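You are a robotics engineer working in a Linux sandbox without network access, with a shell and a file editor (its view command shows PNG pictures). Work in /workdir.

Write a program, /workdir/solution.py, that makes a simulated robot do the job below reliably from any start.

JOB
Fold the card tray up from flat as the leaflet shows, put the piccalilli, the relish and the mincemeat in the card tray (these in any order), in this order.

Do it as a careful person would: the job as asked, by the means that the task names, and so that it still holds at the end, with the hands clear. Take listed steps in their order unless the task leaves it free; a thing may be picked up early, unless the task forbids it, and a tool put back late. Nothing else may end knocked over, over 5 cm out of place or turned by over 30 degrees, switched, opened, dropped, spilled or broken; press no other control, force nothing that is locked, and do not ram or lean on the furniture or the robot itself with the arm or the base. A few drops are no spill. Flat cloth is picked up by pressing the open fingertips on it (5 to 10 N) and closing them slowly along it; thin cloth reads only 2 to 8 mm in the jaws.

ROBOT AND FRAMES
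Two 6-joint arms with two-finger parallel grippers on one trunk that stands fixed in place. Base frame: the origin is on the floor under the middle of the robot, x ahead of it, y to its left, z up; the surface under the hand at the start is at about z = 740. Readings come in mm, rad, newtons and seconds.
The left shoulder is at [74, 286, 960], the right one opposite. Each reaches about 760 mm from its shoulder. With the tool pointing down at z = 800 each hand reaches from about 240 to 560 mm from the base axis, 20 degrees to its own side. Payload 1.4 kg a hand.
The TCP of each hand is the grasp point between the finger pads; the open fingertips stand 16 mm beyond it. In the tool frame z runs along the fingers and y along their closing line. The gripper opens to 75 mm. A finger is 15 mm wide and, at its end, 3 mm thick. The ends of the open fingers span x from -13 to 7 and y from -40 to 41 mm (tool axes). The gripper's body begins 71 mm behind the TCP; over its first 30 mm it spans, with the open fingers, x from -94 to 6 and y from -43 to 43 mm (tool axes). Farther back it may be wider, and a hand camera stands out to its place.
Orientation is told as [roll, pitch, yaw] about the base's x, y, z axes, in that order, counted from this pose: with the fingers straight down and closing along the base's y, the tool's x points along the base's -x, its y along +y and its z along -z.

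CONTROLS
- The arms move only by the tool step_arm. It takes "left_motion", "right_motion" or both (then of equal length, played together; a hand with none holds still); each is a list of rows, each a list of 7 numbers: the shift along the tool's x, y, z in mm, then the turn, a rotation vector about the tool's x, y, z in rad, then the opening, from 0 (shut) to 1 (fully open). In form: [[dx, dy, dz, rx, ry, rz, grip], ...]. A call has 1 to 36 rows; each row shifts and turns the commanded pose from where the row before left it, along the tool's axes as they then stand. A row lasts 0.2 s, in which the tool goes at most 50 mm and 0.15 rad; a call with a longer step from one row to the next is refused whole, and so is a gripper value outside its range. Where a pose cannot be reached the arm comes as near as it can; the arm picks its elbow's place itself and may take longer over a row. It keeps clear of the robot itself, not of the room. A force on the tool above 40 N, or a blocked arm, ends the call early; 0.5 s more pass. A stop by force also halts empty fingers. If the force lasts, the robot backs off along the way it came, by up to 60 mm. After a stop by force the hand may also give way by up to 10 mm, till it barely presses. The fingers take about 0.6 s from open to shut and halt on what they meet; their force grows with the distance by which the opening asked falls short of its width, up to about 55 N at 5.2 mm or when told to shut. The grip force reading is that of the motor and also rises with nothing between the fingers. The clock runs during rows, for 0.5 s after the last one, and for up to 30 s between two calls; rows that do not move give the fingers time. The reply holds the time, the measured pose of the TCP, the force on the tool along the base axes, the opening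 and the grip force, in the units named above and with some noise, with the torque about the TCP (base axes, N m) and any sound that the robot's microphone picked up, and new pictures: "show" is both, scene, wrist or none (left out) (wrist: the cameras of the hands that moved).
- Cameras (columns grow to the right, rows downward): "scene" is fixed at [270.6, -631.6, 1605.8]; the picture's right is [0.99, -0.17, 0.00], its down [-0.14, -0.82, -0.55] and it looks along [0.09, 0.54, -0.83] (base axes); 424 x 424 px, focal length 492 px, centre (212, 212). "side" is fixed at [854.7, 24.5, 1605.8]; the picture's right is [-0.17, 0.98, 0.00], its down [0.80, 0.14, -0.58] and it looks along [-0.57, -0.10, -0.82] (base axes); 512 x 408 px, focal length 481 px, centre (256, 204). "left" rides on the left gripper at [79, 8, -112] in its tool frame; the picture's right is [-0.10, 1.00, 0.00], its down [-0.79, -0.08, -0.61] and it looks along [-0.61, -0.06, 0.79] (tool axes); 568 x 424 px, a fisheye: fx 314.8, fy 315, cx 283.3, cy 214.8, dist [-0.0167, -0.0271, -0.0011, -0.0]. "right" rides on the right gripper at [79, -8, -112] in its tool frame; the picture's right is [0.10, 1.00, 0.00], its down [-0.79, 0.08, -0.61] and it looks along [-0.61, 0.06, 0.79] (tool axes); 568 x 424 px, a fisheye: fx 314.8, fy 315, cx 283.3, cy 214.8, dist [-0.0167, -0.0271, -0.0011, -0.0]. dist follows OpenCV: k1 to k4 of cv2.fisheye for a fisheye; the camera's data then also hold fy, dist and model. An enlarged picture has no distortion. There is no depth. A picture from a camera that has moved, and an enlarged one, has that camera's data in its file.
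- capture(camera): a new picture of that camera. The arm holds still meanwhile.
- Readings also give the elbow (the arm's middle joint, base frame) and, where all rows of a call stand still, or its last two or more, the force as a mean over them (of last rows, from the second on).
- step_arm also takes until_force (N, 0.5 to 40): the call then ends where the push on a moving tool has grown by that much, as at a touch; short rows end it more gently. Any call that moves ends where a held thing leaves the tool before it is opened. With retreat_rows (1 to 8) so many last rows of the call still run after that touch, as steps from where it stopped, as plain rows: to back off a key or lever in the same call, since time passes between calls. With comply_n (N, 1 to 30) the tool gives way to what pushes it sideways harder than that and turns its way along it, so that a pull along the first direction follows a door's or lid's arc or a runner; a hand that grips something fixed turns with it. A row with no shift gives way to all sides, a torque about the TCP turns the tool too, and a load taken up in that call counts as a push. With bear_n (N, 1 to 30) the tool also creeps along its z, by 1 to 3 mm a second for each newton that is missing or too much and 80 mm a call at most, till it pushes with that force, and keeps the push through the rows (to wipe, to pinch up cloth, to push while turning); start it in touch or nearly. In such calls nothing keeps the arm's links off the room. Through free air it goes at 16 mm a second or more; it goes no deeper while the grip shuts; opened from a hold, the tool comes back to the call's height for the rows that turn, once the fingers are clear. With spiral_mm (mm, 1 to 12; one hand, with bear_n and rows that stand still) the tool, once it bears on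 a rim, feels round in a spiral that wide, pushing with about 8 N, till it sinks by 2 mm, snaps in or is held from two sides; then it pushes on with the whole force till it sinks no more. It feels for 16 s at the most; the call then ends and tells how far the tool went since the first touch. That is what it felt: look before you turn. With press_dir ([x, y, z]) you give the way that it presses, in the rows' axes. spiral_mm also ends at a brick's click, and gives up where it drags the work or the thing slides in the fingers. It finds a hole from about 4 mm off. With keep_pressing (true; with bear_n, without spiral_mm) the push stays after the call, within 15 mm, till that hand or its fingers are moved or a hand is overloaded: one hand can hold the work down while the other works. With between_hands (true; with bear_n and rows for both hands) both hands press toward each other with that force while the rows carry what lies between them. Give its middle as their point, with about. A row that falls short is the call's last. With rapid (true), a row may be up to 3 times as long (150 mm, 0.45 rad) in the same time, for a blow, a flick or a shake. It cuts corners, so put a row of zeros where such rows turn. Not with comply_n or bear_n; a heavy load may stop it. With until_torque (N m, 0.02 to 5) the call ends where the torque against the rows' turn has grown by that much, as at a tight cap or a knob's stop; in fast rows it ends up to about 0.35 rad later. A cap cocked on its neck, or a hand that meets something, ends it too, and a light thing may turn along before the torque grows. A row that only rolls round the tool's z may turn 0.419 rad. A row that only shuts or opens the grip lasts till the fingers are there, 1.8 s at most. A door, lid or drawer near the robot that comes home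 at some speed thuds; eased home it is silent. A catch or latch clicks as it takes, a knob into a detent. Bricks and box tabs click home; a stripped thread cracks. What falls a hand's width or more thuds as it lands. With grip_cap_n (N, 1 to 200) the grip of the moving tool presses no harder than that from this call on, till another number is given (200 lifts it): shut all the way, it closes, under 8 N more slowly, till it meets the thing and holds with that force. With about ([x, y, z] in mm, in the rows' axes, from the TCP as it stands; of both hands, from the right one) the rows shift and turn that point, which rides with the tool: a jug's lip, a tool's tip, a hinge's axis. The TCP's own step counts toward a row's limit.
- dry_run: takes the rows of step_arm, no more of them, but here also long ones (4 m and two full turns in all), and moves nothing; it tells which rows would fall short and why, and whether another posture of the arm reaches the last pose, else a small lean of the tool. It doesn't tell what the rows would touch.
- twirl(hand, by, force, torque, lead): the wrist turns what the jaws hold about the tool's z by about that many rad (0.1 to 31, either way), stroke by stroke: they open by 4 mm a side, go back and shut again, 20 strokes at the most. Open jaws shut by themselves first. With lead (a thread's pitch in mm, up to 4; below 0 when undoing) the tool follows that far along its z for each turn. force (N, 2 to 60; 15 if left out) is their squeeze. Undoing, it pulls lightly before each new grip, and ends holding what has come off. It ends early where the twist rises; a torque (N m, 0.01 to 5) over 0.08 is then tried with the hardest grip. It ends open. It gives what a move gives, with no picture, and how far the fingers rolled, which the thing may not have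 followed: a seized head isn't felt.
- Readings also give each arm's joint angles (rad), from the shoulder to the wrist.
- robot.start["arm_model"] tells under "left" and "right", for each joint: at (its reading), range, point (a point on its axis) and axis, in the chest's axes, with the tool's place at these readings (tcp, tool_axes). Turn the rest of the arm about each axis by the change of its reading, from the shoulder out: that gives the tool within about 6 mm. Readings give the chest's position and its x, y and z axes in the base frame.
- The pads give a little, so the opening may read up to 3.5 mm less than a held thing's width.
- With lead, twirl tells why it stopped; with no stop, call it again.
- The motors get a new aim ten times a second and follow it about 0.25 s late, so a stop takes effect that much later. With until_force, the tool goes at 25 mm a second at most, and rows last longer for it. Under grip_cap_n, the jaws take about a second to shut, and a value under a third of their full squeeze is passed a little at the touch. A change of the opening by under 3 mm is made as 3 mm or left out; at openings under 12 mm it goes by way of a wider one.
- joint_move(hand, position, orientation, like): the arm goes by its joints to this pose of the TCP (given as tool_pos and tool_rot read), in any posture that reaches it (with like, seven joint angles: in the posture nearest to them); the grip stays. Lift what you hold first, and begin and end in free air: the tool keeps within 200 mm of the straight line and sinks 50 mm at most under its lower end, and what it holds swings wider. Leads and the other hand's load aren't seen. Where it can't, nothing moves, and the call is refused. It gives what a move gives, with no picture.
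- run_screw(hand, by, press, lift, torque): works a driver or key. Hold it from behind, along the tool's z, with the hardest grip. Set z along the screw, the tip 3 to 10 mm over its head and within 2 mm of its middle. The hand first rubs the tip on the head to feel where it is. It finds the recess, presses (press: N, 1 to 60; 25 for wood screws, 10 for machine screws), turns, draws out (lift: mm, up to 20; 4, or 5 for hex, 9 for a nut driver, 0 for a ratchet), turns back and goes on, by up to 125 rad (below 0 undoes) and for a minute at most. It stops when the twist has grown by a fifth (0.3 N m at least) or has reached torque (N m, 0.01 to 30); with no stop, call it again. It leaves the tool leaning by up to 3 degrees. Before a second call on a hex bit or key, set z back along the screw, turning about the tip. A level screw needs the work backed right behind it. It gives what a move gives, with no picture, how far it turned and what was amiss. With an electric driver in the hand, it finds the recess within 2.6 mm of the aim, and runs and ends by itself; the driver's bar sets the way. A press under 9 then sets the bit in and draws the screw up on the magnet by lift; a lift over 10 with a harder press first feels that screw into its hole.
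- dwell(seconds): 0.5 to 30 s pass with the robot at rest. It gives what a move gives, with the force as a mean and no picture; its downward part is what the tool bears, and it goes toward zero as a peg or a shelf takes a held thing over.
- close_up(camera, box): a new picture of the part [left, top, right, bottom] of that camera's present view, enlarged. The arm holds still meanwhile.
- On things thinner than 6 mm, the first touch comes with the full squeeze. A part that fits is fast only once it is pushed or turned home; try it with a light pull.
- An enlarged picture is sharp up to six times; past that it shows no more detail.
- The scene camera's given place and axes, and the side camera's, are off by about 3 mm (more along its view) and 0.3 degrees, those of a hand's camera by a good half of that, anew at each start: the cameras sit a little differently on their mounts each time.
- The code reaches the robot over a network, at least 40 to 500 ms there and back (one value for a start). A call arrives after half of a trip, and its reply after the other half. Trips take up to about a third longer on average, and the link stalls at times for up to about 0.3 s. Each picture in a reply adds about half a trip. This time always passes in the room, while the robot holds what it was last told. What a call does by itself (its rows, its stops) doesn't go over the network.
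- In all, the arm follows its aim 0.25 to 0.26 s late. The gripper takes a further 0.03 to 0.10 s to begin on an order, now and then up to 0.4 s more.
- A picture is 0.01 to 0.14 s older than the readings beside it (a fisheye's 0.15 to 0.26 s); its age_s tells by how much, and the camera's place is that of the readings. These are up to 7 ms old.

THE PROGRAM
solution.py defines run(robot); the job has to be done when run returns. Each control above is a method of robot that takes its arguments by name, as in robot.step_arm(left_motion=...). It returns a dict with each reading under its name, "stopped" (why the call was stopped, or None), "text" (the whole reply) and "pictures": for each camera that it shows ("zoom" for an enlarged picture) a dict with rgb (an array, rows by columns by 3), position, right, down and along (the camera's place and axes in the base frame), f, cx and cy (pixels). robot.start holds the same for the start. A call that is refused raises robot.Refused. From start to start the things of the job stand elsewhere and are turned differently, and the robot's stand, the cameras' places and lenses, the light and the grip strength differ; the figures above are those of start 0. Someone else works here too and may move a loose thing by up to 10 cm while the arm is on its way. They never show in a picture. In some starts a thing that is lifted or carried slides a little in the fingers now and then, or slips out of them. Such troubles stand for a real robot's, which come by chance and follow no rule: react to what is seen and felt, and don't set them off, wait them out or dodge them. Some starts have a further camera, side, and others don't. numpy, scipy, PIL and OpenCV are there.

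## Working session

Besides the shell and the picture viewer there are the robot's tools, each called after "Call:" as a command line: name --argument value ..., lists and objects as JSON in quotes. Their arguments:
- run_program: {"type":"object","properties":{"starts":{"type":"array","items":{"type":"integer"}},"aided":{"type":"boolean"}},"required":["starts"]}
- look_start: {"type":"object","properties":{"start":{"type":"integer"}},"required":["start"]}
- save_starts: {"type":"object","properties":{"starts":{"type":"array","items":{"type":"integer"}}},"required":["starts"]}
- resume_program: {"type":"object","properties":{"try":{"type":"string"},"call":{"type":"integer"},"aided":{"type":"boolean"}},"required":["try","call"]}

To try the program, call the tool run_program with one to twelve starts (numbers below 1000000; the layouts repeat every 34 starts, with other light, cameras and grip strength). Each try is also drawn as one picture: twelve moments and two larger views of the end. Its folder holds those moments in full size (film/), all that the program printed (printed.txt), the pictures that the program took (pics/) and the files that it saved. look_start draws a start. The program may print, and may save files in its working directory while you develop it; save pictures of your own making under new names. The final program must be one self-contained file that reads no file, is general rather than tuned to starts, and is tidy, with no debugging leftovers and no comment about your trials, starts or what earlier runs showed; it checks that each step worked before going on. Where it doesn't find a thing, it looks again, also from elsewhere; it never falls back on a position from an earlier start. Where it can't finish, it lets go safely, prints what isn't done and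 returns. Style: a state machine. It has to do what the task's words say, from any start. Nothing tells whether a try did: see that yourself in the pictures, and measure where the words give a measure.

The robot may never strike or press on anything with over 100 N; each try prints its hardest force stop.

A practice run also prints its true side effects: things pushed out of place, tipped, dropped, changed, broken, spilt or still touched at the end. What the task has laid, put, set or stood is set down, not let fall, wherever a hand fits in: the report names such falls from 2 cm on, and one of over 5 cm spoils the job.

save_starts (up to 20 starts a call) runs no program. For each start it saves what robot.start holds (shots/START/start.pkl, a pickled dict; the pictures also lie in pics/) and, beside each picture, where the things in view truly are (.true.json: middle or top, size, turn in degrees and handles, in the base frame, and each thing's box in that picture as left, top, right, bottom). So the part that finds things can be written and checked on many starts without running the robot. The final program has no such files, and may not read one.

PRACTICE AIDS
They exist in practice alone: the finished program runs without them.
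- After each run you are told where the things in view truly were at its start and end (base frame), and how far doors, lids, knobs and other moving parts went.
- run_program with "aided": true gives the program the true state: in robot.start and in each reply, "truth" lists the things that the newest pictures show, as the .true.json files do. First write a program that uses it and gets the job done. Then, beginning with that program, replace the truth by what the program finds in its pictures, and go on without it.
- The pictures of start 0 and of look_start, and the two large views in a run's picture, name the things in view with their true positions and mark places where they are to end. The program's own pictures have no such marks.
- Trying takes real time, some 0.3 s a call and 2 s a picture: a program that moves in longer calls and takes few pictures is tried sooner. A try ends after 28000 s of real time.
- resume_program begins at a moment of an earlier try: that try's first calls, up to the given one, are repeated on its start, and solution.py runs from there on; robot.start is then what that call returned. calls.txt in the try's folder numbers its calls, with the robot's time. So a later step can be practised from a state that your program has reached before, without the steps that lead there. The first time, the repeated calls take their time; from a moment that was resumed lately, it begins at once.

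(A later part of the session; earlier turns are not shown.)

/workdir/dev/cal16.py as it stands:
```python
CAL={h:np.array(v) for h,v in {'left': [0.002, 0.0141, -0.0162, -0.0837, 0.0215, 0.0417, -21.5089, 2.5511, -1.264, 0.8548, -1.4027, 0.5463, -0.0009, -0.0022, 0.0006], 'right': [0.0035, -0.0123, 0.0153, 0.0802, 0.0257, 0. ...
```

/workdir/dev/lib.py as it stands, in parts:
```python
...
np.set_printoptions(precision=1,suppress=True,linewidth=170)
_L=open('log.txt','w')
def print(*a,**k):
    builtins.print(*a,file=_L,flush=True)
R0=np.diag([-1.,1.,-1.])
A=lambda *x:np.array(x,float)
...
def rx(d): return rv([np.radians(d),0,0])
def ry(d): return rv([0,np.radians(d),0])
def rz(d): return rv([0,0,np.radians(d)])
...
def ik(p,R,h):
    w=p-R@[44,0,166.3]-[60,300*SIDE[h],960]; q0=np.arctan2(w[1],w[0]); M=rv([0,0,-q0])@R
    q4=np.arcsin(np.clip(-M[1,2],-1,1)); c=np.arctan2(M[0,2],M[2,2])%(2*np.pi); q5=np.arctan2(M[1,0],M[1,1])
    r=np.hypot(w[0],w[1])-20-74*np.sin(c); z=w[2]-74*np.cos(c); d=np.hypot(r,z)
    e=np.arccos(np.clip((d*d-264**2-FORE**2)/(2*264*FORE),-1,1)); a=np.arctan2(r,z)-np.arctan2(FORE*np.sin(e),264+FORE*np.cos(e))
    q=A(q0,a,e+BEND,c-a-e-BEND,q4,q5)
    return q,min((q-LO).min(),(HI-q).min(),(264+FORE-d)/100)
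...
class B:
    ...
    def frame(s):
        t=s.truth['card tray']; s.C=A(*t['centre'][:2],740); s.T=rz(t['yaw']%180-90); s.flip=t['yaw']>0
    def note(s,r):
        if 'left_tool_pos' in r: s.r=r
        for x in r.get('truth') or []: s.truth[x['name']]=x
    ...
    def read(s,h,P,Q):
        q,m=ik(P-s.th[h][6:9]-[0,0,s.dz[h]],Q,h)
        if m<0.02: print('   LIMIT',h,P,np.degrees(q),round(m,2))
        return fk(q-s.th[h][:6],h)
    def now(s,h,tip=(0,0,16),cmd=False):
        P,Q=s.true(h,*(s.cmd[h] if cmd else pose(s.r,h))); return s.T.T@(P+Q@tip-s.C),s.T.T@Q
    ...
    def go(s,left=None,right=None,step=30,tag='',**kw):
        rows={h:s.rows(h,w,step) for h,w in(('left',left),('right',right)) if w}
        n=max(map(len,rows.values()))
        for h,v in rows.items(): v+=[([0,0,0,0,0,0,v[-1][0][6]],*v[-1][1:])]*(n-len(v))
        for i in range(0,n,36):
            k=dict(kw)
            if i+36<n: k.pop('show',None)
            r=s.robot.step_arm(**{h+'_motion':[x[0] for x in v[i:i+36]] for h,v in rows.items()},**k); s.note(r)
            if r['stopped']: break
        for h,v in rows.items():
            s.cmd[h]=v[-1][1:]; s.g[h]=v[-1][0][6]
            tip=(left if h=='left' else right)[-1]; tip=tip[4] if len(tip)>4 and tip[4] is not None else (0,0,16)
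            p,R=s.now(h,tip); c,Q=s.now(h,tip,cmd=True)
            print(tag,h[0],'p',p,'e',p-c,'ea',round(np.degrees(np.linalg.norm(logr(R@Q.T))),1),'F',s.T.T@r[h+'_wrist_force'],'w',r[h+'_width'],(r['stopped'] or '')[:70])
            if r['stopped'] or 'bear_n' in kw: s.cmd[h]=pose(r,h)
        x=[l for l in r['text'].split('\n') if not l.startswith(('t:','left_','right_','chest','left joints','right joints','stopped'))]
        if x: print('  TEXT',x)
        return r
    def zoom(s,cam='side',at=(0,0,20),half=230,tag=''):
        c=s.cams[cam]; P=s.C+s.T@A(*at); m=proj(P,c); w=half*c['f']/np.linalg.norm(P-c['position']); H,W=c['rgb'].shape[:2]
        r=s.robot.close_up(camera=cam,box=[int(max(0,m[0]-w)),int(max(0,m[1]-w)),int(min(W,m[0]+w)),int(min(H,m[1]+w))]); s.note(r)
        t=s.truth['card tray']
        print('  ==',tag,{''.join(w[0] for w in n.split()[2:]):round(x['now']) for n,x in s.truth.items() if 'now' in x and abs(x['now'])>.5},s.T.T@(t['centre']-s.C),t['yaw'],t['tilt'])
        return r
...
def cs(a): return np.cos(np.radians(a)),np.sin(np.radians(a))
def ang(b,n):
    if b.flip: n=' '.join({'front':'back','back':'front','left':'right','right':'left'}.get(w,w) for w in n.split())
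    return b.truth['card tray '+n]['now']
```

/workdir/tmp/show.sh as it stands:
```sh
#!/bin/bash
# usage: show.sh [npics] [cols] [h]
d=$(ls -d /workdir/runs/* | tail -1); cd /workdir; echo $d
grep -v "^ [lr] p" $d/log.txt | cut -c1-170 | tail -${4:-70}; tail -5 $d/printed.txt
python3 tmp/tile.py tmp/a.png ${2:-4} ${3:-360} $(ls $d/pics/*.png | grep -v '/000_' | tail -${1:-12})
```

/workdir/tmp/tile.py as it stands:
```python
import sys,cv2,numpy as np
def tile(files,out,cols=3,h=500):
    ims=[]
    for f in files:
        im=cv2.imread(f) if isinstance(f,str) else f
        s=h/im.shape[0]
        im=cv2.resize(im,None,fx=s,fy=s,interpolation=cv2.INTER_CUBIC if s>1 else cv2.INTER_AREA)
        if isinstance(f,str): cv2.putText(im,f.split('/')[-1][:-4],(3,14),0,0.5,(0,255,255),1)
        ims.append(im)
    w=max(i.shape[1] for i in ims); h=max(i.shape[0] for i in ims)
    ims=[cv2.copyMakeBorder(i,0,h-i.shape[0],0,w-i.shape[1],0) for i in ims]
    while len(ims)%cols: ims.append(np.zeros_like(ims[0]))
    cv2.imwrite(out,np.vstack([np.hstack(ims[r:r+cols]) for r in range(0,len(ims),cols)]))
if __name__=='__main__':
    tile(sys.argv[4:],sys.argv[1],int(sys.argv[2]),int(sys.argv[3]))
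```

```bash
cd /workdir; cat > dev/e7.py <<'EOF'
def run(robot):
    b=B(robot,CAL); b.frame(); b.dz={'left':6,'right':6}
    h='right'; RB=rz(90)@R0; Y=-20
    G=lambda *w,**k:b.go(**{h:list(w)},**k)
    b.go(left=[((-100,300,220),R0,0)],right=[((70,Y,120),RB,1)])
    G(((70.5,Y,12),ry(2.3)@RB,1,3),((70.5,Y,-4),None,1,6),tag='touch')
    z=b.now(h)[0][2]; b.dz[h]+=1.5-z
    cam='side'
    G(((70.5,Y,-4),None,0,1),(None,None,0,8),grip_cap_n=12,tag='shut'); b.zoom(cam,(60,0,20),130)
    xi=105-b.r[h+'_width']-1
    def at(a,press,lead):
        c,s=cs(a); e=A(56.5+48.5*c,Y,1.5+48.5*s); i=A(xi,Y,3); ph=np.degrees(np.arctan2(e[2]-i[2],e[0]-i[0]))
        w=np.linalg.norm(e-i)
        return (i-[0,0,press],ry(-ph-lead)@RB,0,1,(0,w/2,16))
    a0=0
    G(at(0,6,1),at(0,10,3),at(0,13,5),tag='press')
    for a in (10,20,30,45,60):
        G(*[at(x,13,5) for x in np.linspace(a0,a,5)],(None,None,0,2),tag=f'a{a}'); b.zoom(cam,(60,0,20),130); a0=a
        print(b.r[h+'_wrist_torque'],b.r[h+'_grip_force'])
    G((None,None,1,4),tag='open'); b.zoom(cam,(60,0,20),130)
    robot.dwell(seconds=10); b.zoom(cam,(60,0,20),130)
EOF
cat dev/lib.py dev/cal16.py dev/e7.py > solution.py
```

```text
(no output)
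```

Call:
run_program --starts '[16]' --aided true

```text
start 16: the program ran to its end; ended at 33 s after 19 calls; force stops 6, the hardest at 78 N; side effects: none; picture: runs/013_start16/film.png
truly, at the start (base frame, mm): card tray middle [423.0, -80.0, 741.0], turned -88.0 degrees; piccalilli middle [611.0, 129.0, 775.0], turned -23.0 degrees; card tray inside top [427.0, -80.0, 743.0], turned -88.0 degrees; relish middle [663.0, -196.0, 775.0], turned 135.0 degrees; mincemeat middle [625.0, 16.0, 775.0], turned 20.0 degrees; card tray right front ear middle [349.0, -217.0, 741.0], turned to 0.0 degrees (shut 90.0, open 0.0); card tray right outer wall middle [428.0, -217.0, 741.0], turned to 0.0 degrees (shut 90.0, open 0.0); card tray right wall top middle [429.0, -244.0, 741.0], turned to -0.0 degrees (shut 90.0, open 0.0); card tray front wall middle [342.0, -83.0, 741.0], turned to -0.0 degrees (shut 90.0, open 0.0); card tray right inner wall middle [431.0, -271.0, 741.0], turned to -0.0 degrees (shut 90.0, open 0.0); card tray right back ear middle [507.0, -211.0, 741.0], turned to -0.0 degrees (shut 90.0, open 0.0); card tray back wall middle [503.0, -76.0, 741.0], turned to -0.0 degrees (shut 90.0, open 0.0); card tray left front ear middle [338.0, 51.0, 741.0], turned to -0.0 degrees (shut 90.0, open 0.0); card tray left outer wall middle [417.0, 58.0, 741.0], turned to 0.0 degrees (shut 90.0, open 0.0); card tray left wall top middle [416.0, 85.0, 741.0], turned to -0.0 degrees (shut 90.0, open 0.0); card tray left inner wall middle [415.0, 112.0, 741.0], turned to -0.0 degrees (shut 90.0, open 0.0)
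truly, at the end (base frame, mm): card tray middle [439.0, -66.0, 741.0], turned -94.0 degrees; piccalilli middle [611.0, 129.0, 775.0], turned -23.0 degrees; card tray inside top [443.0, -67.0, 743.0], turned -94.0 degrees; relish middle [663.0, -196.0, 775.0], turned 135.0 degrees; mincemeat middle [625.0, 16.0, 775.0], turned 20.0 degrees; card tray back wall middle [519.0, -72.0, 742.0], turned to 0.0 degrees (shut 90.0, open 0.0); card tray right back ear middle [508.0, -206.0, 742.0], turned to 0.7 degrees (shut 90.0, open 0.0); card tray right outer wall middle [429.0, -203.0, 742.0], turned to 0.1 degrees (shut 90.0, open 0.0); card tray left back ear middle [528.0, 62.0, 742.0], turned to 0.6 degrees (shut 90.0, open 0.0); card tray right wall top middle [426.0, -231.0, 742.0], turned to -0.0 degrees (shut 90.0, open 0.0); card tray front wall middle [358.0, -60.0, 742.0], turned to 0.0 degrees (shut 90.0, open 0.0); card tray left outer wall middle [449.0, 71.0, 742.0], turned to 0.1 degrees (shut 90.0, open 0.0); card tray right inner wall middle [424.0, -258.0, 742.0], turned to 0.0 degrees (shut 90.0, open 0.0); card tray right front ear middle [350.0, -194.0, 742.0], turned to 0.0 degrees (shut 90.0, open 0.0); card tray left wall top middle [451.0, 98.0, 742.0], turned to 0.0 degrees (shut 90.0, open 0.0); card tray left front ear middle [370.0, 74.0, 742.0], turned to 0.0 degrees (shut 90.0, open 0.0)
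truly, parts that move: card tray right front ear turns from 90 (shut) to 0 (open) degrees: 0 at the start, 0 to 0 on the way, 0 at the end; card tray right outer wall turns from 90 (shut) to 0 (open) degrees: 0 at the start, 0 to 0.1 on the way, 0.1 at the end; card tray right wall top turns from 90 (shut) to 0 (open) degrees: -0 at the start, -0 to -0 on the way, -0 at the end; card tray front wall turns from 90 (shut) to 0 (open) degrees: -0 at the start, -0 to -0 on the way, 0 at the end; card tray right inner wall turns from 90 (shut) to 0 (open) degrees: -0 at the start, -0 to -0 on the way, 0 at the end; card tray right back ear turns from 90 (shut) to 0 (open) degrees: -0 at the start, -0 to 0.7 on the way, 0.7 at the end; card tray back wall turns from 90 (shut) to 0 (open) degrees: -0 at the start, -0 to 0.1 on the way, 0 at the end; card tray left front ear turns from 90 (shut) to 0 (open) degrees: -0 at the start, -0 to -0 on the way, 0 at the end
```

```bash
cd /workdir; tmp/show.sh 8 4 360
```

```text
/workdir/runs/013_start16
   LIMIT right [531.1 -96.2 745.5] [ 27.2  87.3  13.8  88.1  -4.3 -65.1] -0.14
   LIMIT right [511.9 -96.9 733.8] [ 42.1  77.  115.5 -93.7  39.7 -84.3] -0.1
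   LIMIT right [511.7 -96.9 733. ] [  42.2   82.   111.8 -101.4   40.2  -88.4] -0.23
   LIMIT right [511.5 -96.9 732.7] [  42.2   86.8  107.5 -108.    40.1  -92.4] -0.35
   LIMIT right [511.5 -96.9 732.7] [  42.2   86.8  107.5 -108.    40.1  -92.4] -0.35
   LIMIT right [511.5 -96.9 732.7] [  42.2   86.8  107.5 -108.    40.1  -92.4] -0.35
a10 r p [ 71.2 -32.1   1.4] e [-32.7 -12.1   7.9] ea 108.7 F [-6.8 -1.4 22.8] w 0.0 
  TEXT ['right hand out of reach, approached as far as the arm can: row 4 (row 4: joint 4 at its end (1 is at the shoulder); short by 22.0 mm and 0.122 rad)', 'stops so f
  ==  {'rbe': 1, 'lbe': 1} [-6.9  4.2  2. ] -92.0 0
[0.15, -0.6, 0.06] 0.0
   LIMIT right [511.5 -96.9 732.7] [  42.2   86.8  107.5 -108.    40.1  -92.4] -0.35
   LIMIT right [511.3 -96.9 732.8] [  42.1   89.9  104.3 -112.    39.9  -95. ] -0.42
   LIMIT right [511.  -96.9 733.1] [  42.1   92.2  101.7 -114.8   39.6  -97. ] -0.47
   LIMIT right [510.7 -96.9 733.6] [  42.    94.1   99.4 -117.1   39.2  -98.6] -0.51
   LIMIT right [510.4 -97.  734. ] [  41.9   95.8   97.3 -118.9   38.9 -100.1] -0.54
   LIMIT right [510.4 -97.  734. ] [  41.9   95.8   97.3 -118.9   38.9 -100.1] -0.54
   LIMIT right [510.4 -97.  734. ] [  41.9   95.8   97.3 -118.9   38.9 -100.1] -0.54
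a20 r p [ 93.9 -23.4  16.8] e [-8.5 -3.4 19.4] ea 111.8 F [-19.6  -6.3  21.5] w 0.0 stopped in row 1 (right hand): the force on the tool passed its limit 
  TEXT ['stops so far: 2, the hardest at 78 N']
  ==  {'rbe': 1, 'lbe': 1} [-0.8  6.   2. ] -92.0 0
[0.78, -1.75, 0.04] 0.0
   LIMIT right [509.7 -97.6 744.6] [ 42.2  73.6 118.2 -92.1  40.1 -82.2] -0.07
   LIMIT right [509.7 -97.4 741.1] [  42.4   81.1  112.9 -102.9   40.7  -88.2] -0.26
   LIMIT right [509.9 -97.2 737.6] [  42.3   88.6  105.9 -111.9   40.2  -94.3] -0.42
   LIMIT right [510.4 -97.  734. ] [  41.9   95.8   97.3 -118.9   38.9 -100.1] -0.54
   LIMIT right [510.  -97.  734.5] [  41.9   97.3   95.3 -120.6   38.5 -101.4] -0.57
   LIMIT right [509.6 -97.  735. ] [  41.8   98.7   93.3 -122.    38.1 -102.6] -0.59
   LIMIT right [509.2 -97.  735.5] [  41.7  100.1   91.4 -123.3   37.6 -103.7] -0.62
   LIMIT right [508.8 -97.  736. ] [  41.6  101.4   89.5 -124.5   37.2 -104.8] -0.64
   LIMIT right [508.8 -97.  736. ] [  41.6  101.4   89.5 -124.5   37.2 -104.8] -0.64
   LIMIT right [508.8 -97.  736. ] [  41.6  101.4   89.5 -124.5   37.2 -104.8] -0.64
a30 r p [121.4 -13.4  37.1] e [21.2  6.6 36. ] ea 111.0 F [-17.1  -6.3  16.6] w 0.0 stopped in row 1 (right hand): the force on the tool passed its limit 
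  TEXT ['stops so far: 3, the hardest at 78 N']
  ==  {'rbe': 1, 'lbe': 1} [ 9.4 10.7  2. ] -94.0 0
[0.72, -1.46, 0.0] 0.2
   LIMIT right [514.6 -95.3 754.8] [ 42.   71.2 118.6 -90.1  40.1 -80.6] -0.04
   LIMIT right [512.8 -95.7 750.3] [  42.3   78.9  113.8 -101.5   40.8  -86.9] -0.24
   LIMIT right [511.2 -96.1 745.7] [  42.4   86.5  107.3 -111.2   40.6  -93.2] -0.41
   LIMIT right [509.9 -96.6 740.9] [  42.1   94.    99.2 -118.9   39.3  -99.3] -0.54
   LIMIT right [508.8 -97.  736. ] [  41.6  101.4   89.5 -124.5   37.2 -104.8] -0.64
   LIMIT right [508.  -97.  736.7] [  41.5  103.2   86.7 -126.1   36.5 -106.3] -0.66
   LIMIT right [507.2 -97.1 737.4] [  41.3  105.1   83.8 -127.4   35.7 -107.6] -0.69
   LIMIT right [506.3 -97.1 738. ] [  41.2  106.9   80.9 -128.6   35.  -108.9] -0.71
   LIMIT right [505.4 -97.1 738.5] [  41.   108.7   77.9 -129.7   34.1 -110.1] -0.73
   LIMIT right [505.4 -97.1 738.5] [  41.   108.7   77.9 -129.7   34.1 -110.1] -0.73
   LIMIT right [505.4 -97.1 738.5] [  41.   108.7   77.9 -129.7   34.1 -110.1] -0.73
a45 r p [148.7  -3.8  51.6] e [52.7 16.2 45.9] ea 113.1 F [-8.4 -3.5  2.8] w 0.0 stopped in row 1 (right hand): the force on the tool passed its limit 
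  TEXT ['stops so far: 4, the hardest at 78 N']
  ==  {'rbe': 1, 'lbe': 1} [15.4 12.5  2. ] -94.0 0
[0.15, -0.38, -0.03] 0.1
   LIMIT right [521.5 -92.2 767. ] [ 41.6  69.7 118.2 -90.1  39.6 -80.2] -0.04
   LIMIT right [517.8 -93.2 761.7] [  42.1   77.6  113.7 -102.    40.5  -86.6] -0.25
   LIMIT right [514.3 -94.1 756.2] [  42.3   85.6  107.2 -112.2   40.4  -93.2] -0.42
   LIMIT right [511.1 -95.1 750.5] [  42.1   93.4   99.  -120.3   39.2  -99.5] -0.56
   LIMIT right [508.1 -96.1 744.6] [  41.7  101.    89.3 -126.1   37.1 -105.2] -0.66
   LIMIT right [505.4 -97.1 738.5] [  41.   108.7   77.9 -129.7   34.1 -110.1] -0.73
   LIMIT right [504.4 -97.2 739. ] [  40.8  110.5   74.8 -130.6   33.3 -111.3] -0.74
   LIMIT right [503.4 -97.2 739.4] [  40.7  112.3   71.5 -131.3   32.4 -112.3] -0.76
   LIMIT right [502.3 -97.2 739.8] [  40.5  114.1   68.2 -131.8   31.5 -113.3] -0.77
   LIMIT right [501.2 -97.3 740. ] [  40.3  116.    64.6 -132.2   30.5 -114.3] -0.77
   LIMIT right [501.2 -97.3 740. ] [  40.3  116.    64.6 -132.2   30.5 -114.3] -0.77
   LIMIT right [501.2 -97.3 740. ] [  40.3  116.    64.6 -132.2   30.5 -114.3] -0.77
a60 r p [145.7  -5.5  48.9] e [55.1 14.5 39.7] ea 121.1 F [-9.7 -3.7 -4.6] w 0.0 stopped in row 1 (right hand): the force on the tool passed its limit 
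  TEXT ['stops so far: 5, the hardest at 78 N']
  ==  {'rbe': 1, 'lbe': 1} [16.5 13.4  1. ] -94.0 0
[-0.05, 0.02, -0.02] 0.0
open r p [121.4 -15.6  20.5] e [-24.4 -10.2 -28.4] ea 6.5 F [-0.  -0.2 -3.5] w 18.9 stopped in row 1 (right hand): the force on the tool passed its limit 
  TEXT ['stops so far: 6, the hardest at 78 N']
  ==  {'rbe': 1, 'lbe': 1} [16.5 13.4  1. ] -94.0 0
  ==  {'rbe': 1, 'lbe': 1} [16.5 13.4  1. ] -94.0 0
```

View /workdir/tmp/a.png

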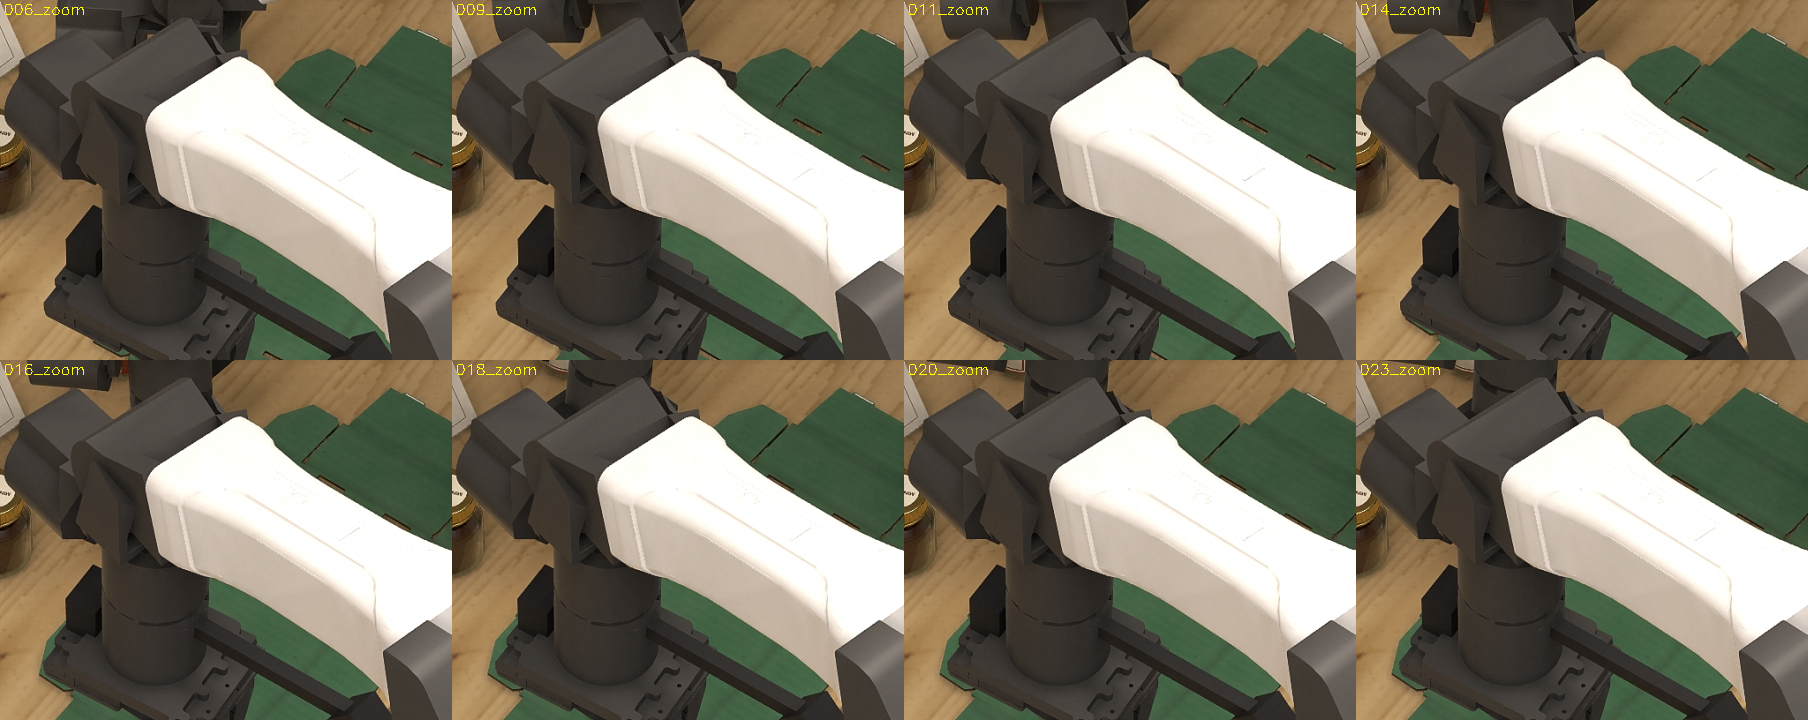

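```bash
cd /workdir; grep -v LIMIT runs/013_start16/log.txt | head -12 | cut -c1-200; grep LIMIT runs/013_start16/log.txt | head -5
python3 - <<'EOF'
exec(open('dev/lib.py').read().replace("_L=open('log.txt','w')","import sys;_L=sys.stdout"))
# reach map: max x for a tip at z=742, for hand yaw/lean
for h in('right',):
  for yaw in(0,90,-90,45,-45):
    for y in(-200,-100,0,100):
      out=[]
      for lean in(-40,-20,0,20,40):
        R=ry(-lean)@rz(yaw)@R0
        ok=[x for x in range(150,750,5) if ik(A(x,y,742)-R@[0,0,16],R,h)[1]>.05]
        out.append((ok[0],ok[-1]) if ok else None)
      print(h,'yaw',yaw,'y',y,out)
EOF
```

```text
 l p [-101.   299.7  220.5] e [-1.  -0.3  0.5] ea 0.3 F [-2.5  1.6 -0.1] w 0.0 
 r p [ 70.9 -20.8 120.8] e [ 0.9 -0.8  0.8] ea 0.7 F [-7.9 -4.6 -1.3] w 75.0 
touch r p [ 70.7 -20.6   2.2] e [ 0.2 -0.6  6.2] ea 0.6 F [-6.1 -1.4  8.8] w 75.0 
shut r p [ 79.1 -20.2   3. ] e [ 8.6 -0.2  7. ] ea 2.2 F [ 4.1  4.3 10.5] w 0.0 
  ==  {} [-14.    1.5   2. ] -88.0 0
press r p [108.1 -12.7   0.4] e [154.4  65.   -5.3] ea 47.4 F [ 1.6 -0.4 -3.7] w 0.0 stopped in row 4 (right hand): the force on the tool passed its limit 
  TEXT ['right hand out of reach, approached as far as the arm can: row 4 (row 4: joint 4 at its end (1 is at the shoulder); short by 19.0 mm and 0.105 rad)', 'stops so far: 1, the hardest at 78 N']
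a10 r p [ 71.2 -32.1   1.4] e [-32.7 -12.1   7.9] ea 108.7 F [-6.8 -1.4 22.8] w 0.0 
  TEXT ['right hand out of reach, approached as far as the arm can: row 4 (row 4: joint 4 at its end (1 is at the shoulder); short by 22.0 mm and 0.122 rad)', 'stops so far: 1, the hardest at 78 N']
  ==  {'rbe': 1, 'lbe': 1} [-6.9  4.2  2. ] -92.0 0
[0.15, -0.6, 0.06] 0.0
a20 r p [ 93.9 -23.4  16.8] e [-8.5 -3.4 19.4] ea 111.8 F [-19.6  -6.3  21.5] w 0.0 stopped in row 1 (right hand): the force on the tool passed its limit 
   LIMIT right [507.  -97.1 751.4] [ 27.6  87.2  13.8  93.2  -6.7 -65.2] -0.12
   LIMIT right [513.  -96.9 750.9] [ 26.5  88.3  13.8  98.3  -9.  -67.1] -0.41
   LIMIT right [518.9 -96.7 750.1] [ 25.6  89.6  13.8 103.4 -11.1 -69.1] -0.7
   LIMIT right [524.7 -96.5 749.2] [ 24.7  91.   13.8 108.5 -12.9 -71.2] -0.97
   LIMIT right [530.4 -96.3 748. ] [ 24.   92.6  13.8 113.6 -14.5 -73.3] -1.24
right yaw 0 y -200 [(150, 340), (150, 445), (150, 535), (155, 625), (265, 710)]
right yaw 0 y -100 [(150, 310), (150, 415), (150, 505), (150, 595), (150, 680)]
right yaw 0 y 0 [(150, 265), (150, 365), (150, 450), (150, 540), (150, 630)]
right yaw 0 y 100 [(150, 190), (150, 280), (150, 360), (150, 450), (150, 545)]
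right yaw 90 y -200 [(150, 350), (150, 475), (150, 565), (150, 655), (150, 735)]
right yaw 90 y -100 [(150, 320), (150, 435), (150, 530), (150, 615), (150, 695)]
right yaw 90 y 0 [(150, 265), (150, 370), (150, 460), (150, 550), (150, 630)]
right yaw 90 y 100 [(150, 170), (150, 260), (150, 345), (150, 435), (150, 525)]
right yaw -90 y -200 [(150, 365), (150, 490), (180, 585), (250, 675), (330, 745)]
right yaw -90 y -100 [(200, 350), (315, 470), (395, 565), (440, 655), (435, 730)]
right yaw -90 y 0 [None, None, None, None, (600, 690)]
right yaw -90 y 100 [None, None, None, None, None]
right yaw 45 y -200 [(150, 340), (150, 450), (150, 540), (150, 630), (150, 715)]
right yaw 45 y -100 [(150, 310), (150, 415), (150, 505), (150, 595), (150, 680)]
right yaw 45 y 0 [(150, 255), (150, 355), (150, 440), (150, 530), (150, 620)]
right yaw 45 y 100 [(150, 165), (150, 250), (150, 335), (150, 425), (150, 520)]
right yaw -45 y -200 [(150, 350), (150, 460), (150, 550), (210, 640), (305, 725)]
right yaw -45 y -100 [(150, 330), (150, 440), (150, 530), (155, 620), (205, 705)]
right yaw -45 y 0 [(150, 290), (150, 395), (150, 485), (185, 575), (230, 660)]
right yaw -45 y 100 [(150, 225), (150, 320), (165, 405), (220, 500), (260, 585)]
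```

```bash
cd /workdir; python3 - <<'EOF'
s=open('dev/lib.py').read()
s=s.replace("if m<0.02: print('   LIMIT',h,P,np.degrees(q),round(m,2))","if m<0.0: print('   LIMIT',h,P,np.degrees(q),round(m,2)); raise SystemExit")
s=s.replace("""x=[l for l in r['text'].split('\\n') if not l.startswith(('t:',""","""x=[l[:150] for l in r['text'].split('\\n') if not l.startswith(('stops so','t:',""")
open('dev/lib.py','w').write(s)
EOF
cat > dev/e7.py <<'EOF'
def run(robot):
    b=B(robot,CAL); b.frame(); b.dz={'left':6,'right':6}
    h='right'; RB=rz(90)@R0; Y=-20
    G=lambda *w,**k:b.go(**{h:list(w)},**k)
    Z=lambda t='':b.zoom('scene',(60,0,20),130,t)
    b.go(left=[((-100,300,220),R0,0)],right=[((70,Y,120),RB,1)])
    G(((70.5,Y,12),ry(1)@RB,1,3),((70.5,Y,-13),None,1,6),(None,None,1,2),tag='touch'); robot.capture(camera=h)
    G((None,None,.8,1),(None,None,.8,8),grip_cap_n=10,tag='shut'); Z(); robot.capture(camera=h)
    print(b.r[h+'_wrist_torque'],b.r[h+'_grip_force'])
    w=b.r[h+'_width']
    if w<63: return
    xi=105-w-1
    def at(a,press,lead):
        c,s=cs(a); e=A(56.5+48.5*c,Y,1.5+48.5*s); i=A(xi,Y,3); ph=np.degrees(np.arctan2(e[2]-i[2],e[0]-i[0]))
        w=np.linalg.norm(e-i)
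        return (i-[0,0,press],ry(-ph-lead)@RB,(w-12)/75,1,(0,w/2,16))
    a0=0
    G(at(0,15,2),at(0,16,4),at(0,16,5),tag='press')
    for a in (10,20,30,45,60):
        G(*[at(x,16,5) for x in np.linspace(a0,a,5)],(None,None,None,2),tag=f'a{a}'); Z(); a0=a; robot.capture(camera=h)
        print(b.r[h+'_wrist_torque'],b.r[h+'_grip_force'])
    G((None,None,1,4),tag='open'); Z()
    robot.dwell(seconds=10); Z()
EOF
cat dev/lib.py dev/cal16.py dev/e7.py > solution.py
```

```text
(no output)
```

Call:
run_program --starts '[16]' --aided true

```text
start 16: the program ran to its end; ended at 40 s after 26 calls; force stops 0; side effects: fete tray is still touched; picture: runs/014_start16/film.png
truly, at the start (base frame, mm): card tray middle [423.0, -80.0, 741.0], turned -88.0 degrees; piccalilli middle [611.0, 129.0, 775.0], turned -23.0 degrees; card tray inside top [427.0, -80.0, 743.0], turned -88.0 degrees; relish middle [663.0, -196.0, 775.0], turned 135.0 degrees; mincemeat middle [625.0, 16.0, 775.0], turned 20.0 degrees; card tray right front ear middle [349.0, -217.0, 741.0], turned to 0.0 degrees (shut 90.0, open 0.0); card tray right outer wall middle [428.0, -217.0, 741.0], turned to 0.0 degrees (shut 90.0, open 0.0); card tray right wall top middle [429.0, -244.0, 741.0], turned to -0.0 degrees (shut 90.0, open 0.0); card tray front wall middle [342.0, -83.0, 741.0], turned to -0.0 degrees (shut 90.0, open 0.0); card tray right inner wall middle [431.0, -271.0, 741.0], turned to -0.0 degrees (shut 90.0, open 0.0); card tray right back ear middle [507.0, -211.0, 741.0], turned to -0.0 degrees (shut 90.0, open 0.0); card tray back wall middle [503.0, -76.0, 741.0], turned to -0.0 degrees (shut 90.0, open 0.0); card tray left front ear middle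 [338.0, 51.0, 741.0], turned to -0.0 degrees (shut 90.0, open 0.0); card tray left outer wall middle [417.0, 58.0, 741.0], turned to 0.0 degrees (shut 90.0, open 0.0); card tray left wall top middle [416.0, 85.0, 741.0], turned to -0.0 degrees (shut 90.0, open 0.0); card tray left inner wall middle [415.0, 112.0, 741.0], turned to -0.0 degrees (shut 90.0, open 0.0)
truly, at the end (base frame, mm): card tray middle [440.0, -79.0, 741.0], turned -88.0 degrees; piccalilli middle [611.0, 129.0, 775.0], turned -23.0 degrees; card tray inside top [444.0, -79.0, 743.0], turned -88.0 degrees; relish middle [663.0, -196.0, 775.0], turned 135.0 degrees; mincemeat middle [625.0, 16.0, 775.0], turned 20.0 degrees; card tray back wall middle [521.0, -77.0, 742.0], turned to 0.0 degrees (shut 90.0, open 0.0); card tray right back ear middle [524.0, -211.0, 742.0], turned to 0.0 degrees (shut 90.0, open 0.0); card tray right outer wall middle [445.0, -217.0, 742.0], turned to 0.0 degrees (shut 90.0, open 0.0); card tray front wall middle [359.0, -82.0, 742.0], turned to 0.0 degrees (shut 90.0, open 0.0); card tray right wall top middle [445.0, -244.0, 742.0], turned to -0.0 degrees (shut 90.0, open 0.0); card tray left back ear middle [515.0, 58.0, 742.0], turned to 0.0 degrees (shut 90.0, open 0.0); card tray left outer wall middle [436.0, 58.0, 742.0], turned to 0.0 degrees (shut 90.0, open 0.0); card tray right front ear middle [365.0, -216.0, 742.0], turned to 0.0 degrees (shut 90.0, open 0.0); card tray right inner wall middle [446.0, -271.0, 742.0], turned to -0.0 degrees (shut 90.0, open 0.0); card tray left wall top middle [435.0, 86.0, 742.0], turned to 0.0 degrees (shut 90.0, open 0.0); card tray left front ear middle [357.0, 53.0, 742.0], turned to 0.0 degrees (shut 90.0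, open 0.0)
truly, parts that move: card tray right front ear turns from 90 (shut) to 0 (open) degrees: 0 at the start, 0 to 0 on the way, 0 at the end; card tray right outer wall turns from 90 (shut) to 0 (open) degrees: 0 at the start, 0 to 0 on the way, 0 at the end; card tray right wall top turns from 90 (shut) to 0 (open) degrees: -0 at the start, -0 to -0 on the way, -0 at the end; card tray front wall turns from 90 (shut) to 0 (open) degrees: -0 at the start, -0 to -0 on the way, 0 at the end; card tray right inner wall turns from 90 (shut) to 0 (open) degrees: -0 at the start, -0 to -0 on the way, -0 at the end; card tray right back ear turns from 90 (shut) to 0 (open) degrees: -0 at the start, -0 to -0 on the way, 0 at the end; card tray back wall turns from 90 (shut) to 0 (open) degrees: -0 at the start, -0 to 7.8 on the way, 0 at the end; card tray left front ear turns from 90 (shut) to 0 (open) degrees: -0 at the start, -0 to -0 on the way, 0 at the end
```

```bash
cd /workdir; tmp/show.sh 16 5 300
```

```text
/workdir/runs/014_start16
touch r p [ 70.3 -21.8   1.3] e [-0.2 -1.8 14.3] ea 0.8 F [ 3.9  3.9 20.9] w 74.8 
shut r p [ 69.9 -21.9   1.1] e [-0.6 -1.9 14.1] ea 0.8 F [-0.8  0.8 20.9] w 70.8 
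  ==  {} [-1.  0.  1.] -88.0 0
[-0.03, 0.91, -0.09] 12.3
press r p [ 33.2 -21.9   1.5] e [ 0.  -1.9 14.5] ea 1.1 F [ 2.7  3.3 22.2] w 70.6 
a10 r p [ 63.9 -22.9   6.9] e [-4.4 -2.9 13.4] ea 1.5 F [-1.9  2.6 23.9] w 58.7 
  ==  {} [0. 0. 1.] -88.0 0
[-0.1, 1.05, -0.06] 0.1
a20 r p [ 63.1 -23.   10.2] e [-3.7 -3.  12.7] ea 1.7 F [-5.1  3.4 27.5] w 58.7 
  ==  {} [0. 0. 1.] -88.0 0
[-0.12, 1.21, -0.15] 0.1
a30 r p [ 61.6 -23.2  13.8] e [-3.2 -3.2 12.6] ea 1.9 F [-9.3  4.6 31.6] w 58.7 
  ==  {} [0. 0. 1.] -88.0 0
[-0.1, 1.35, -0.1] 0.1
a45 r p [ 68.7 -22.4  20.9] e [ 8.3 -2.4 15. ] ea 3.5 F [-6.2  2.  18.9] w 55.2 
  ==  {} [14.  -0.5  1. ] -88.0 0
[-0.03, 0.77, -0.03] 0.0
a60 r p [ 66.2 -20.9  24.6] e [11.1 -0.9 15.4] ea 4.0 F [-2.4 -0.  11.3] w 51.7 
  ==  {} [17.   0.4  1. ] -88.0 0
[-0.06, 0.28, -0.03] 0.1
open r p [ 71.9 -20.6  33.5] e [16.7 -0.6 24.3] ea 6.3 F [-4.6 -1.7 12.8] w 73.7 
  ==  {} [17.   0.4  1. ] -88.0 0
  ==  {} [17.   0.4  1. ] -88.0 0
```

View /workdir/tmp/a.png

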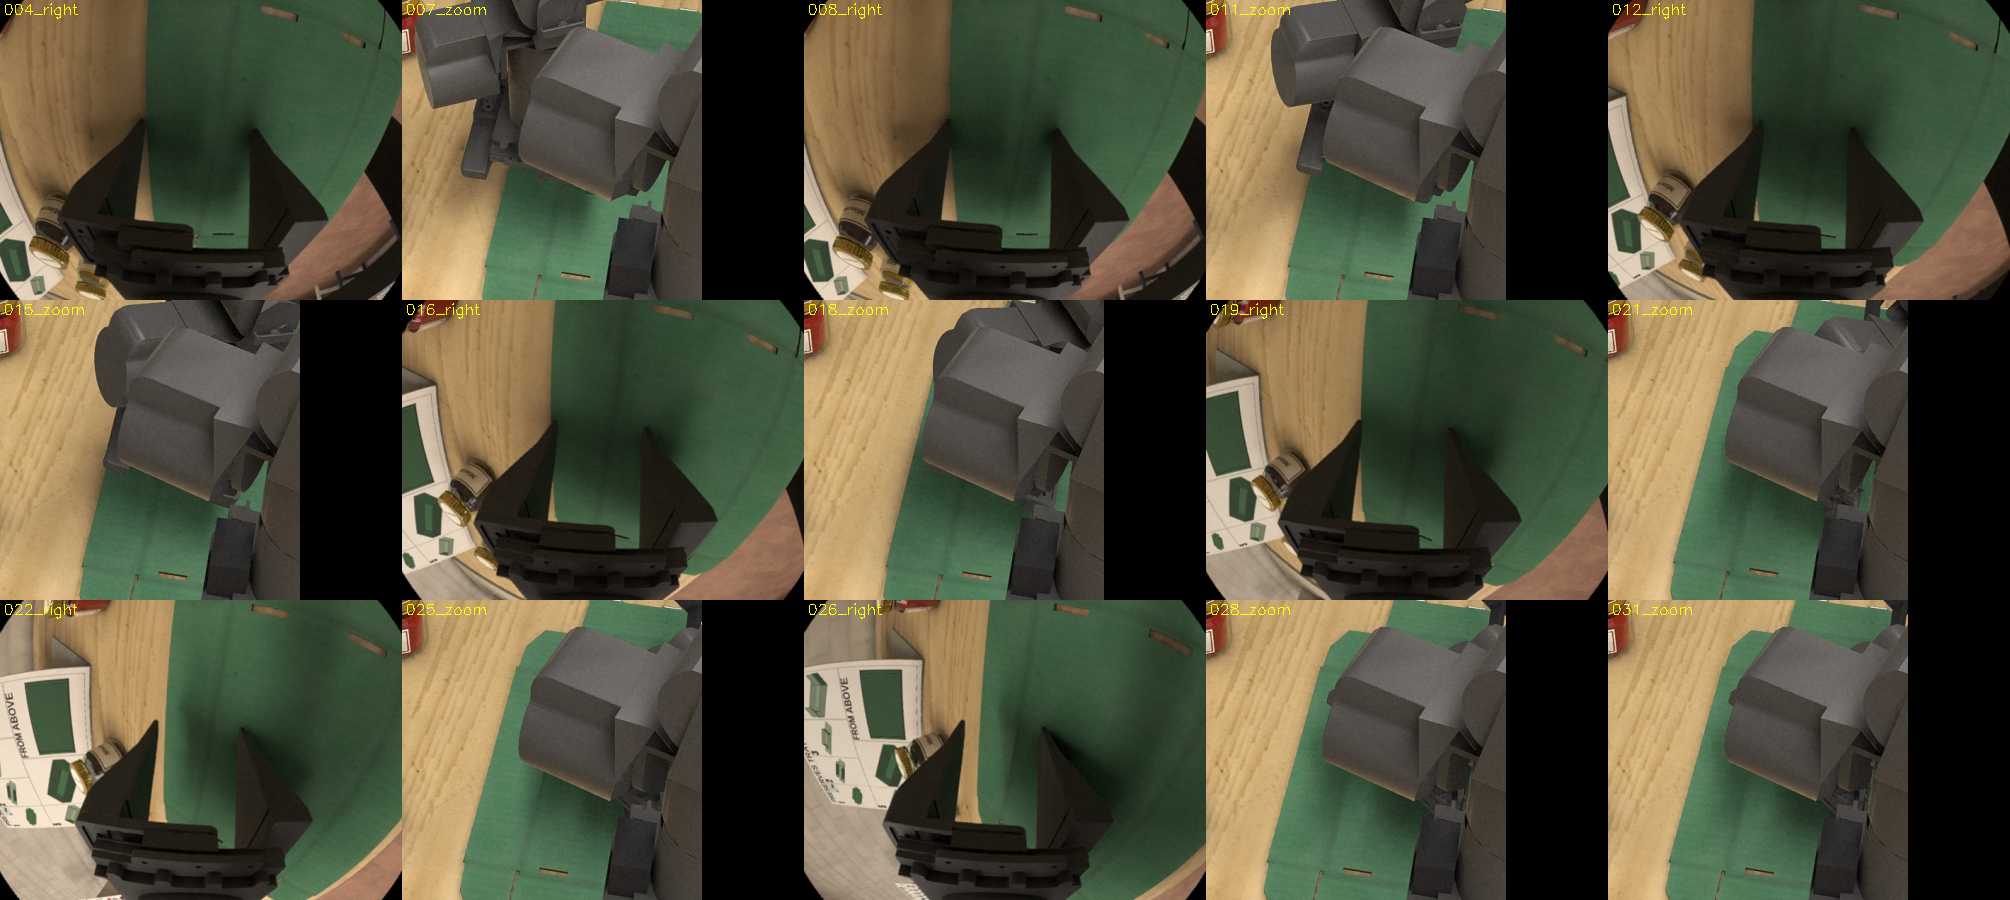

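```bash
cd /workdir; cat > dev/e7.py <<'EOF'
def run(robot):
    b=B(robot,CAL); b.frame(); b.dz={'left':6,'right':6}
    h='right'; RB=rz(90)@R0; Y=-20
    G=lambda *w,**k:b.go(**{h:list(w)},**k)
    def Z():
        b.note(robot.capture(camera=h)); return ang(b,'back wall')
    b.go(left=[((-100,300,220),R0,0)],right=[((70,Y,120),RB,1)])
    for cap,press,lean in((6,13,0),(12,13,0),(20,18,0),(12,13,30)):
        b.frame(); RB=rx(lean)@rz(90)@R0
        G(((70.5,Y,20),ry(1)@RB,1,3),((70.5,Y,-press),None,1,6),(None,None,1,2),tag='touch')
        G((None,None,.8,1),(None,None,.8,8),grip_cap_n=cap,tag='shut')
        w=b.r[h+'_width']; print(cap,'grip',b.r[h+'_grip_force'])
        if w>63:
            i=A(105-w-1,Y,1-press)
            for ph in(0,1.5,3,4.5,4.5,4.5,6,7.5,9,10.5,12,14,16,18,21,24,28,32):
                G((i,ry(-ph)@RB,.7,2,(0,w/2,16)),(None,None,None,2))
                a=Z(); W=b.r[h+'_width']
                print('ph',ph,'t',b.r['t'],'wall',a,'tipz',round(b.now(h,(0,-W/2,16))[0][2],1),'in',b.now(h,(0,W/2,16))[0],'w',W,'gf',b.r[h+'_grip_force'])
                if W<58: break
        G((None,None,1,4),((70.5,Y,20),RB,1,3)); print('after',Z())
EOF
cat dev/lib.py dev/cal16.py dev/e7.py > solution.py
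```

```text
(no output)
```

Call:
run_program --starts '[16]' --aided true

```text
start 16: the program ran to its end; ended at 89 s after 61 calls; force stops 0; side effects: none; picture: runs/015_start16/film.png
truly, at the start (base frame, mm): card tray middle [423.0, -80.0, 741.0], turned -88.0 degrees; piccalilli middle [611.0, 129.0, 775.0], turned -23.0 degrees; card tray inside top [427.0, -80.0, 743.0], turned -88.0 degrees; relish middle [663.0, -196.0, 775.0], turned 135.0 degrees; mincemeat middle [625.0, 16.0, 775.0], turned 20.0 degrees; card tray right front ear middle [349.0, -217.0, 741.0], turned to 0.0 degrees (shut 90.0, open 0.0); card tray right outer wall middle [428.0, -217.0, 741.0], turned to 0.0 degrees (shut 90.0, open 0.0); card tray right wall top middle [429.0, -244.0, 741.0], turned to -0.0 degrees (shut 90.0, open 0.0); card tray front wall middle [342.0, -83.0, 741.0], turned to -0.0 degrees (shut 90.0, open 0.0); card tray right inner wall middle [431.0, -271.0, 741.0], turned to -0.0 degrees (shut 90.0, open 0.0); card tray right back ear middle [507.0, -211.0, 741.0], turned to -0.0 degrees (shut 90.0, open 0.0); card tray back wall middle [503.0, -76.0, 741.0], turned to -0.0 degrees (shut 90.0, open 0.0); card tray left front ear middle [338.0, 51.0, 741.0], turned to -0.0 degrees (shut 90.0, open 0.0); card tray left outer wall middle [417.0, 58.0, 741.0], turned to 0.0 degrees (shut 90.0, open 0.0); card tray left wall top middle [416.0, 85.0, 741.0], turned to -0.0 degrees (shut 90.0, open 0.0); card tray left inner wall middle [415.0, 112.0, 741.0], turned to -0.0 degrees (shut 90.0, open 0.0)
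truly, at the end (base frame, mm): card tray middle [427.0, -79.0, 741.0], turned -88.0 degrees; piccalilli middle [611.0, 129.0, 775.0], turned -23.0 degrees; card tray inside top [431.0, -79.0, 743.0], turned -88.0 degrees; relish middle [663.0, -196.0, 775.0], turned 135.0 degrees; mincemeat middle [625.0, 16.0, 775.0], turned 20.0 degrees; card tray back wall middle [508.0, -76.0, 742.0], turned to 0.0 degrees (shut 90.0, open 0.0); card tray right back ear middle [511.0, -210.0, 742.0], turned to 0.0 degrees (shut 90.0, open 0.0); card tray right outer wall middle [432.0, -216.0, 742.0], turned to 0.1 degrees (shut 90.0, open 0.0); card tray front wall middle [346.0, -82.0, 742.0], turned to 0.0 degrees (shut 90.0, open 0.0); card tray right wall top middle [433.0, -244.0, 742.0], turned to -0.0 degrees (shut 90.0, open 0.0); card tray left back ear middle [501.0, 59.0, 742.0], turned to 0.0 degrees (shut 90.0, open 0.0); card tray right inner wall middle [435.0, -270.0, 742.0], turned to -0.0 degrees (shut 90.0, open 0.0); card tray right front ear middle [353.0, -216.0, 742.0], turned to 0.0 degrees (shut 90.0, open 0.0); card tray left outer wall middle [422.0, 59.0, 742.0], turned to 0.0 degrees (shut 90.0, open 0.0); card tray left wall top middle [420.0, 86.0, 742.0], turned to -0.0 degrees (shut 90.0, open 0.0); card tray left front ear middle [342.0, 52.0, 742.0], turned to 0.0 degrees (shut 90.0, open 0.0)
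truly, parts that move: card tray right front ear turns from 90 (shut) to 0 (open) degrees: 0 at the start, 0 to 0 on the way, 0 at the end; card tray right outer wall turns from 90 (shut) to 0 (open) degrees: 0 at the start, 0 to 0.1 on the way, 0.1 at the end; card tray right wall top turns from 90 (shut) to 0 (open) degrees: -0 at the start, -0 to -0 on the way, -0 at the end; card tray front wall turns from 90 (shut) to 0 (open) degrees: -0 at the start, -0 to -0 on the way, 0 at the end; card tray right inner wall turns from 90 (shut) to 0 (open) degrees: -0 at the start, -0 to -0 on the way, -0 at the end; card tray right back ear turns from 90 (shut) to 0 (open) degrees: -0 at the start, -0 to -0 on the way, 0 at the end; card tray back wall turns from 90 (shut) to 0 (open) degrees: -0 at the start, -0 to 12.3 on the way, 0 at the end; card tray left front ear turns from 90 (shut) to 0 (open) degrees: -0 at the start, -0 to -0 on the way, 0 at the end
```

```bash
cd /workdir; tmp/show.sh 16 5 300
```

```text
/workdir/runs/015_start16
touch r p [ 70.5 -21.9   1.3] e [ 0.  -1.9 14.3] ea 0.9 F [ 3.4  3.3 21.4] w 74.8 
shut r p [ 70.9 -22.1   1.5] e [ 0.4 -2.1 14.5] ea 0.8 F [ 2.7  3.3 21. ] w 69.3 
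6 grip 6.3
ph 0 t 15.0 wall 1.8 tipz 1.8 in [ 36.2 -22.2   1.7] w 69.3 gf 6.1
ph 1.5 t 16.6 wall 4.0 tipz 3.8 in [ 35.7 -21.9   2. ] w 69.3 gf 6.0
ph 3 t 18.3 wall 0.8 tipz 4.6 in [ 37.3 -22.7   2.2] w 55.7 gf 0.1
after 0.8
touch r p [ 69.7 -21.    1. ] e [-0.8 -1.  14. ] ea 0.7 F [-1.4 -0.8 21.2] w 74.8 
shut r p [ 69.2 -21.3   0.8] e [-1.3 -1.3 13.8] ea 0.8 F [ 0.6  1.7 20.2] w 73.3 
12 grip 7.2
ph 0 t 32.2 wall 2.9 tipz 1.7 in [ 31.9 -20.7   1.5] w 73.3 gf 7.1
ph 1.5 t 33.7 wall 5.7 tipz 4.1 in [ 31.5 -20.6   1.6] w 73.0 gf 14.1
ph 3 t 35.3 wall 7.6 tipz 5.9 in [ 31.7 -20.5   1.9] w 72.8 gf 14.3
ph 4.5 t 36.8 wall 10.4 tipz 8.0 in [ 31.5 -21.1   1.7] w 72.6 gf 11.9
ph 4.5 t 38.4 wall 10.4 tipz 8.0 in [ 31.5 -21.1   1.7] w 72.6 gf 12.3
ph 4.5 t 39.9 wall 10.4 tipz 8.0 in [ 31.5 -21.2   1.7] w 72.6 gf 12.2
ph 6 t 41.4 wall 12.3 tipz 9.8 in [ 31.5 -21.2   1.9] w 72.4 gf 11.1
ph 7.5 t 43.6 wall 0.0 tipz 8.2 in [ 34.2 -22.5   1.8] w 54.8 gf 0.5
after 0.0
touch r p [ 68.4 -21.5  -0.1] e [-2.1 -1.5 17.9] ea 0.7 F [-0.6  1.1 25.3] w 74.8 
shut r p [ 68.5 -21.6  -0. ] e [-2.  -1.6 18. ] ea 0.8 F [-0.1  1.6 24.5] w 74.1 
20 grip 17.3
ph 0 t 57.5 wall 1.9 tipz -0.1 in [ 29.7 -21.5  -0.1] w 74.1 gf 16.8
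ph 1.5 t 59.3 wall 0.1 tipz 1.3 in [ 32.8 -21.9   1. ] w 54.3 gf 0.1
after 0.1
touch r p [ 68.5 -20.3   2.2] e [-2.  -0.3 15.2] ea 1.3 F [-5.8 -7.4 26.9] w 74.8 
shut r p [ 69.1 -19.8   2.2] e [-1.4  0.2 15.2] ea 1.6 F [-0.9 -6.5 25.8] w 70.4 
12 grip 12.5
ph 0 t 74.0 wall 1.3 tipz 2.5 in [ 33.6 -18.7   3.7] w 70.4 gf 11.2
ph 1.5 t 75.5 wall 3.6 tipz 4.2 in [ 33.4 -18.8   3.6] w 70.4 gf 11.6
ph 3 t 77.0 wall 5.8 tipz 6.0 in [ 33.2 -18.9   3.5] w 70.2 gf 11.3
ph 4.5 t 78.6 wall 8.5 tipz 8.0 in [ 32.8 -19.1   3.5] w 70.0 gf 10.4
ph 4.5 t 80.2 wall 8.5 tipz 8.0 in [ 32.8 -19.1   3.5] w 70.0 gf 10.4
ph 4.5 t 81.7 wall 8.5 tipz 8.0 in [ 32.8 -19.1   3.5] w 70.0 gf 9.8
ph 6 t 83.2 wall 10.0 tipz 9.2 in [ 32.9 -19.    3.1] w 70.0 gf 9.1
ph 7.5 t 84.8 wall 11.0 tipz 10.7 in [ 32.9 -19.1   2.9] w 69.7 gf 9.2
ph 9 t 86.5 wall 0.0 tipz 9.6 in [ 35.6 -19.    3.3] w 52.8 gf 0.0
after 0.0
```

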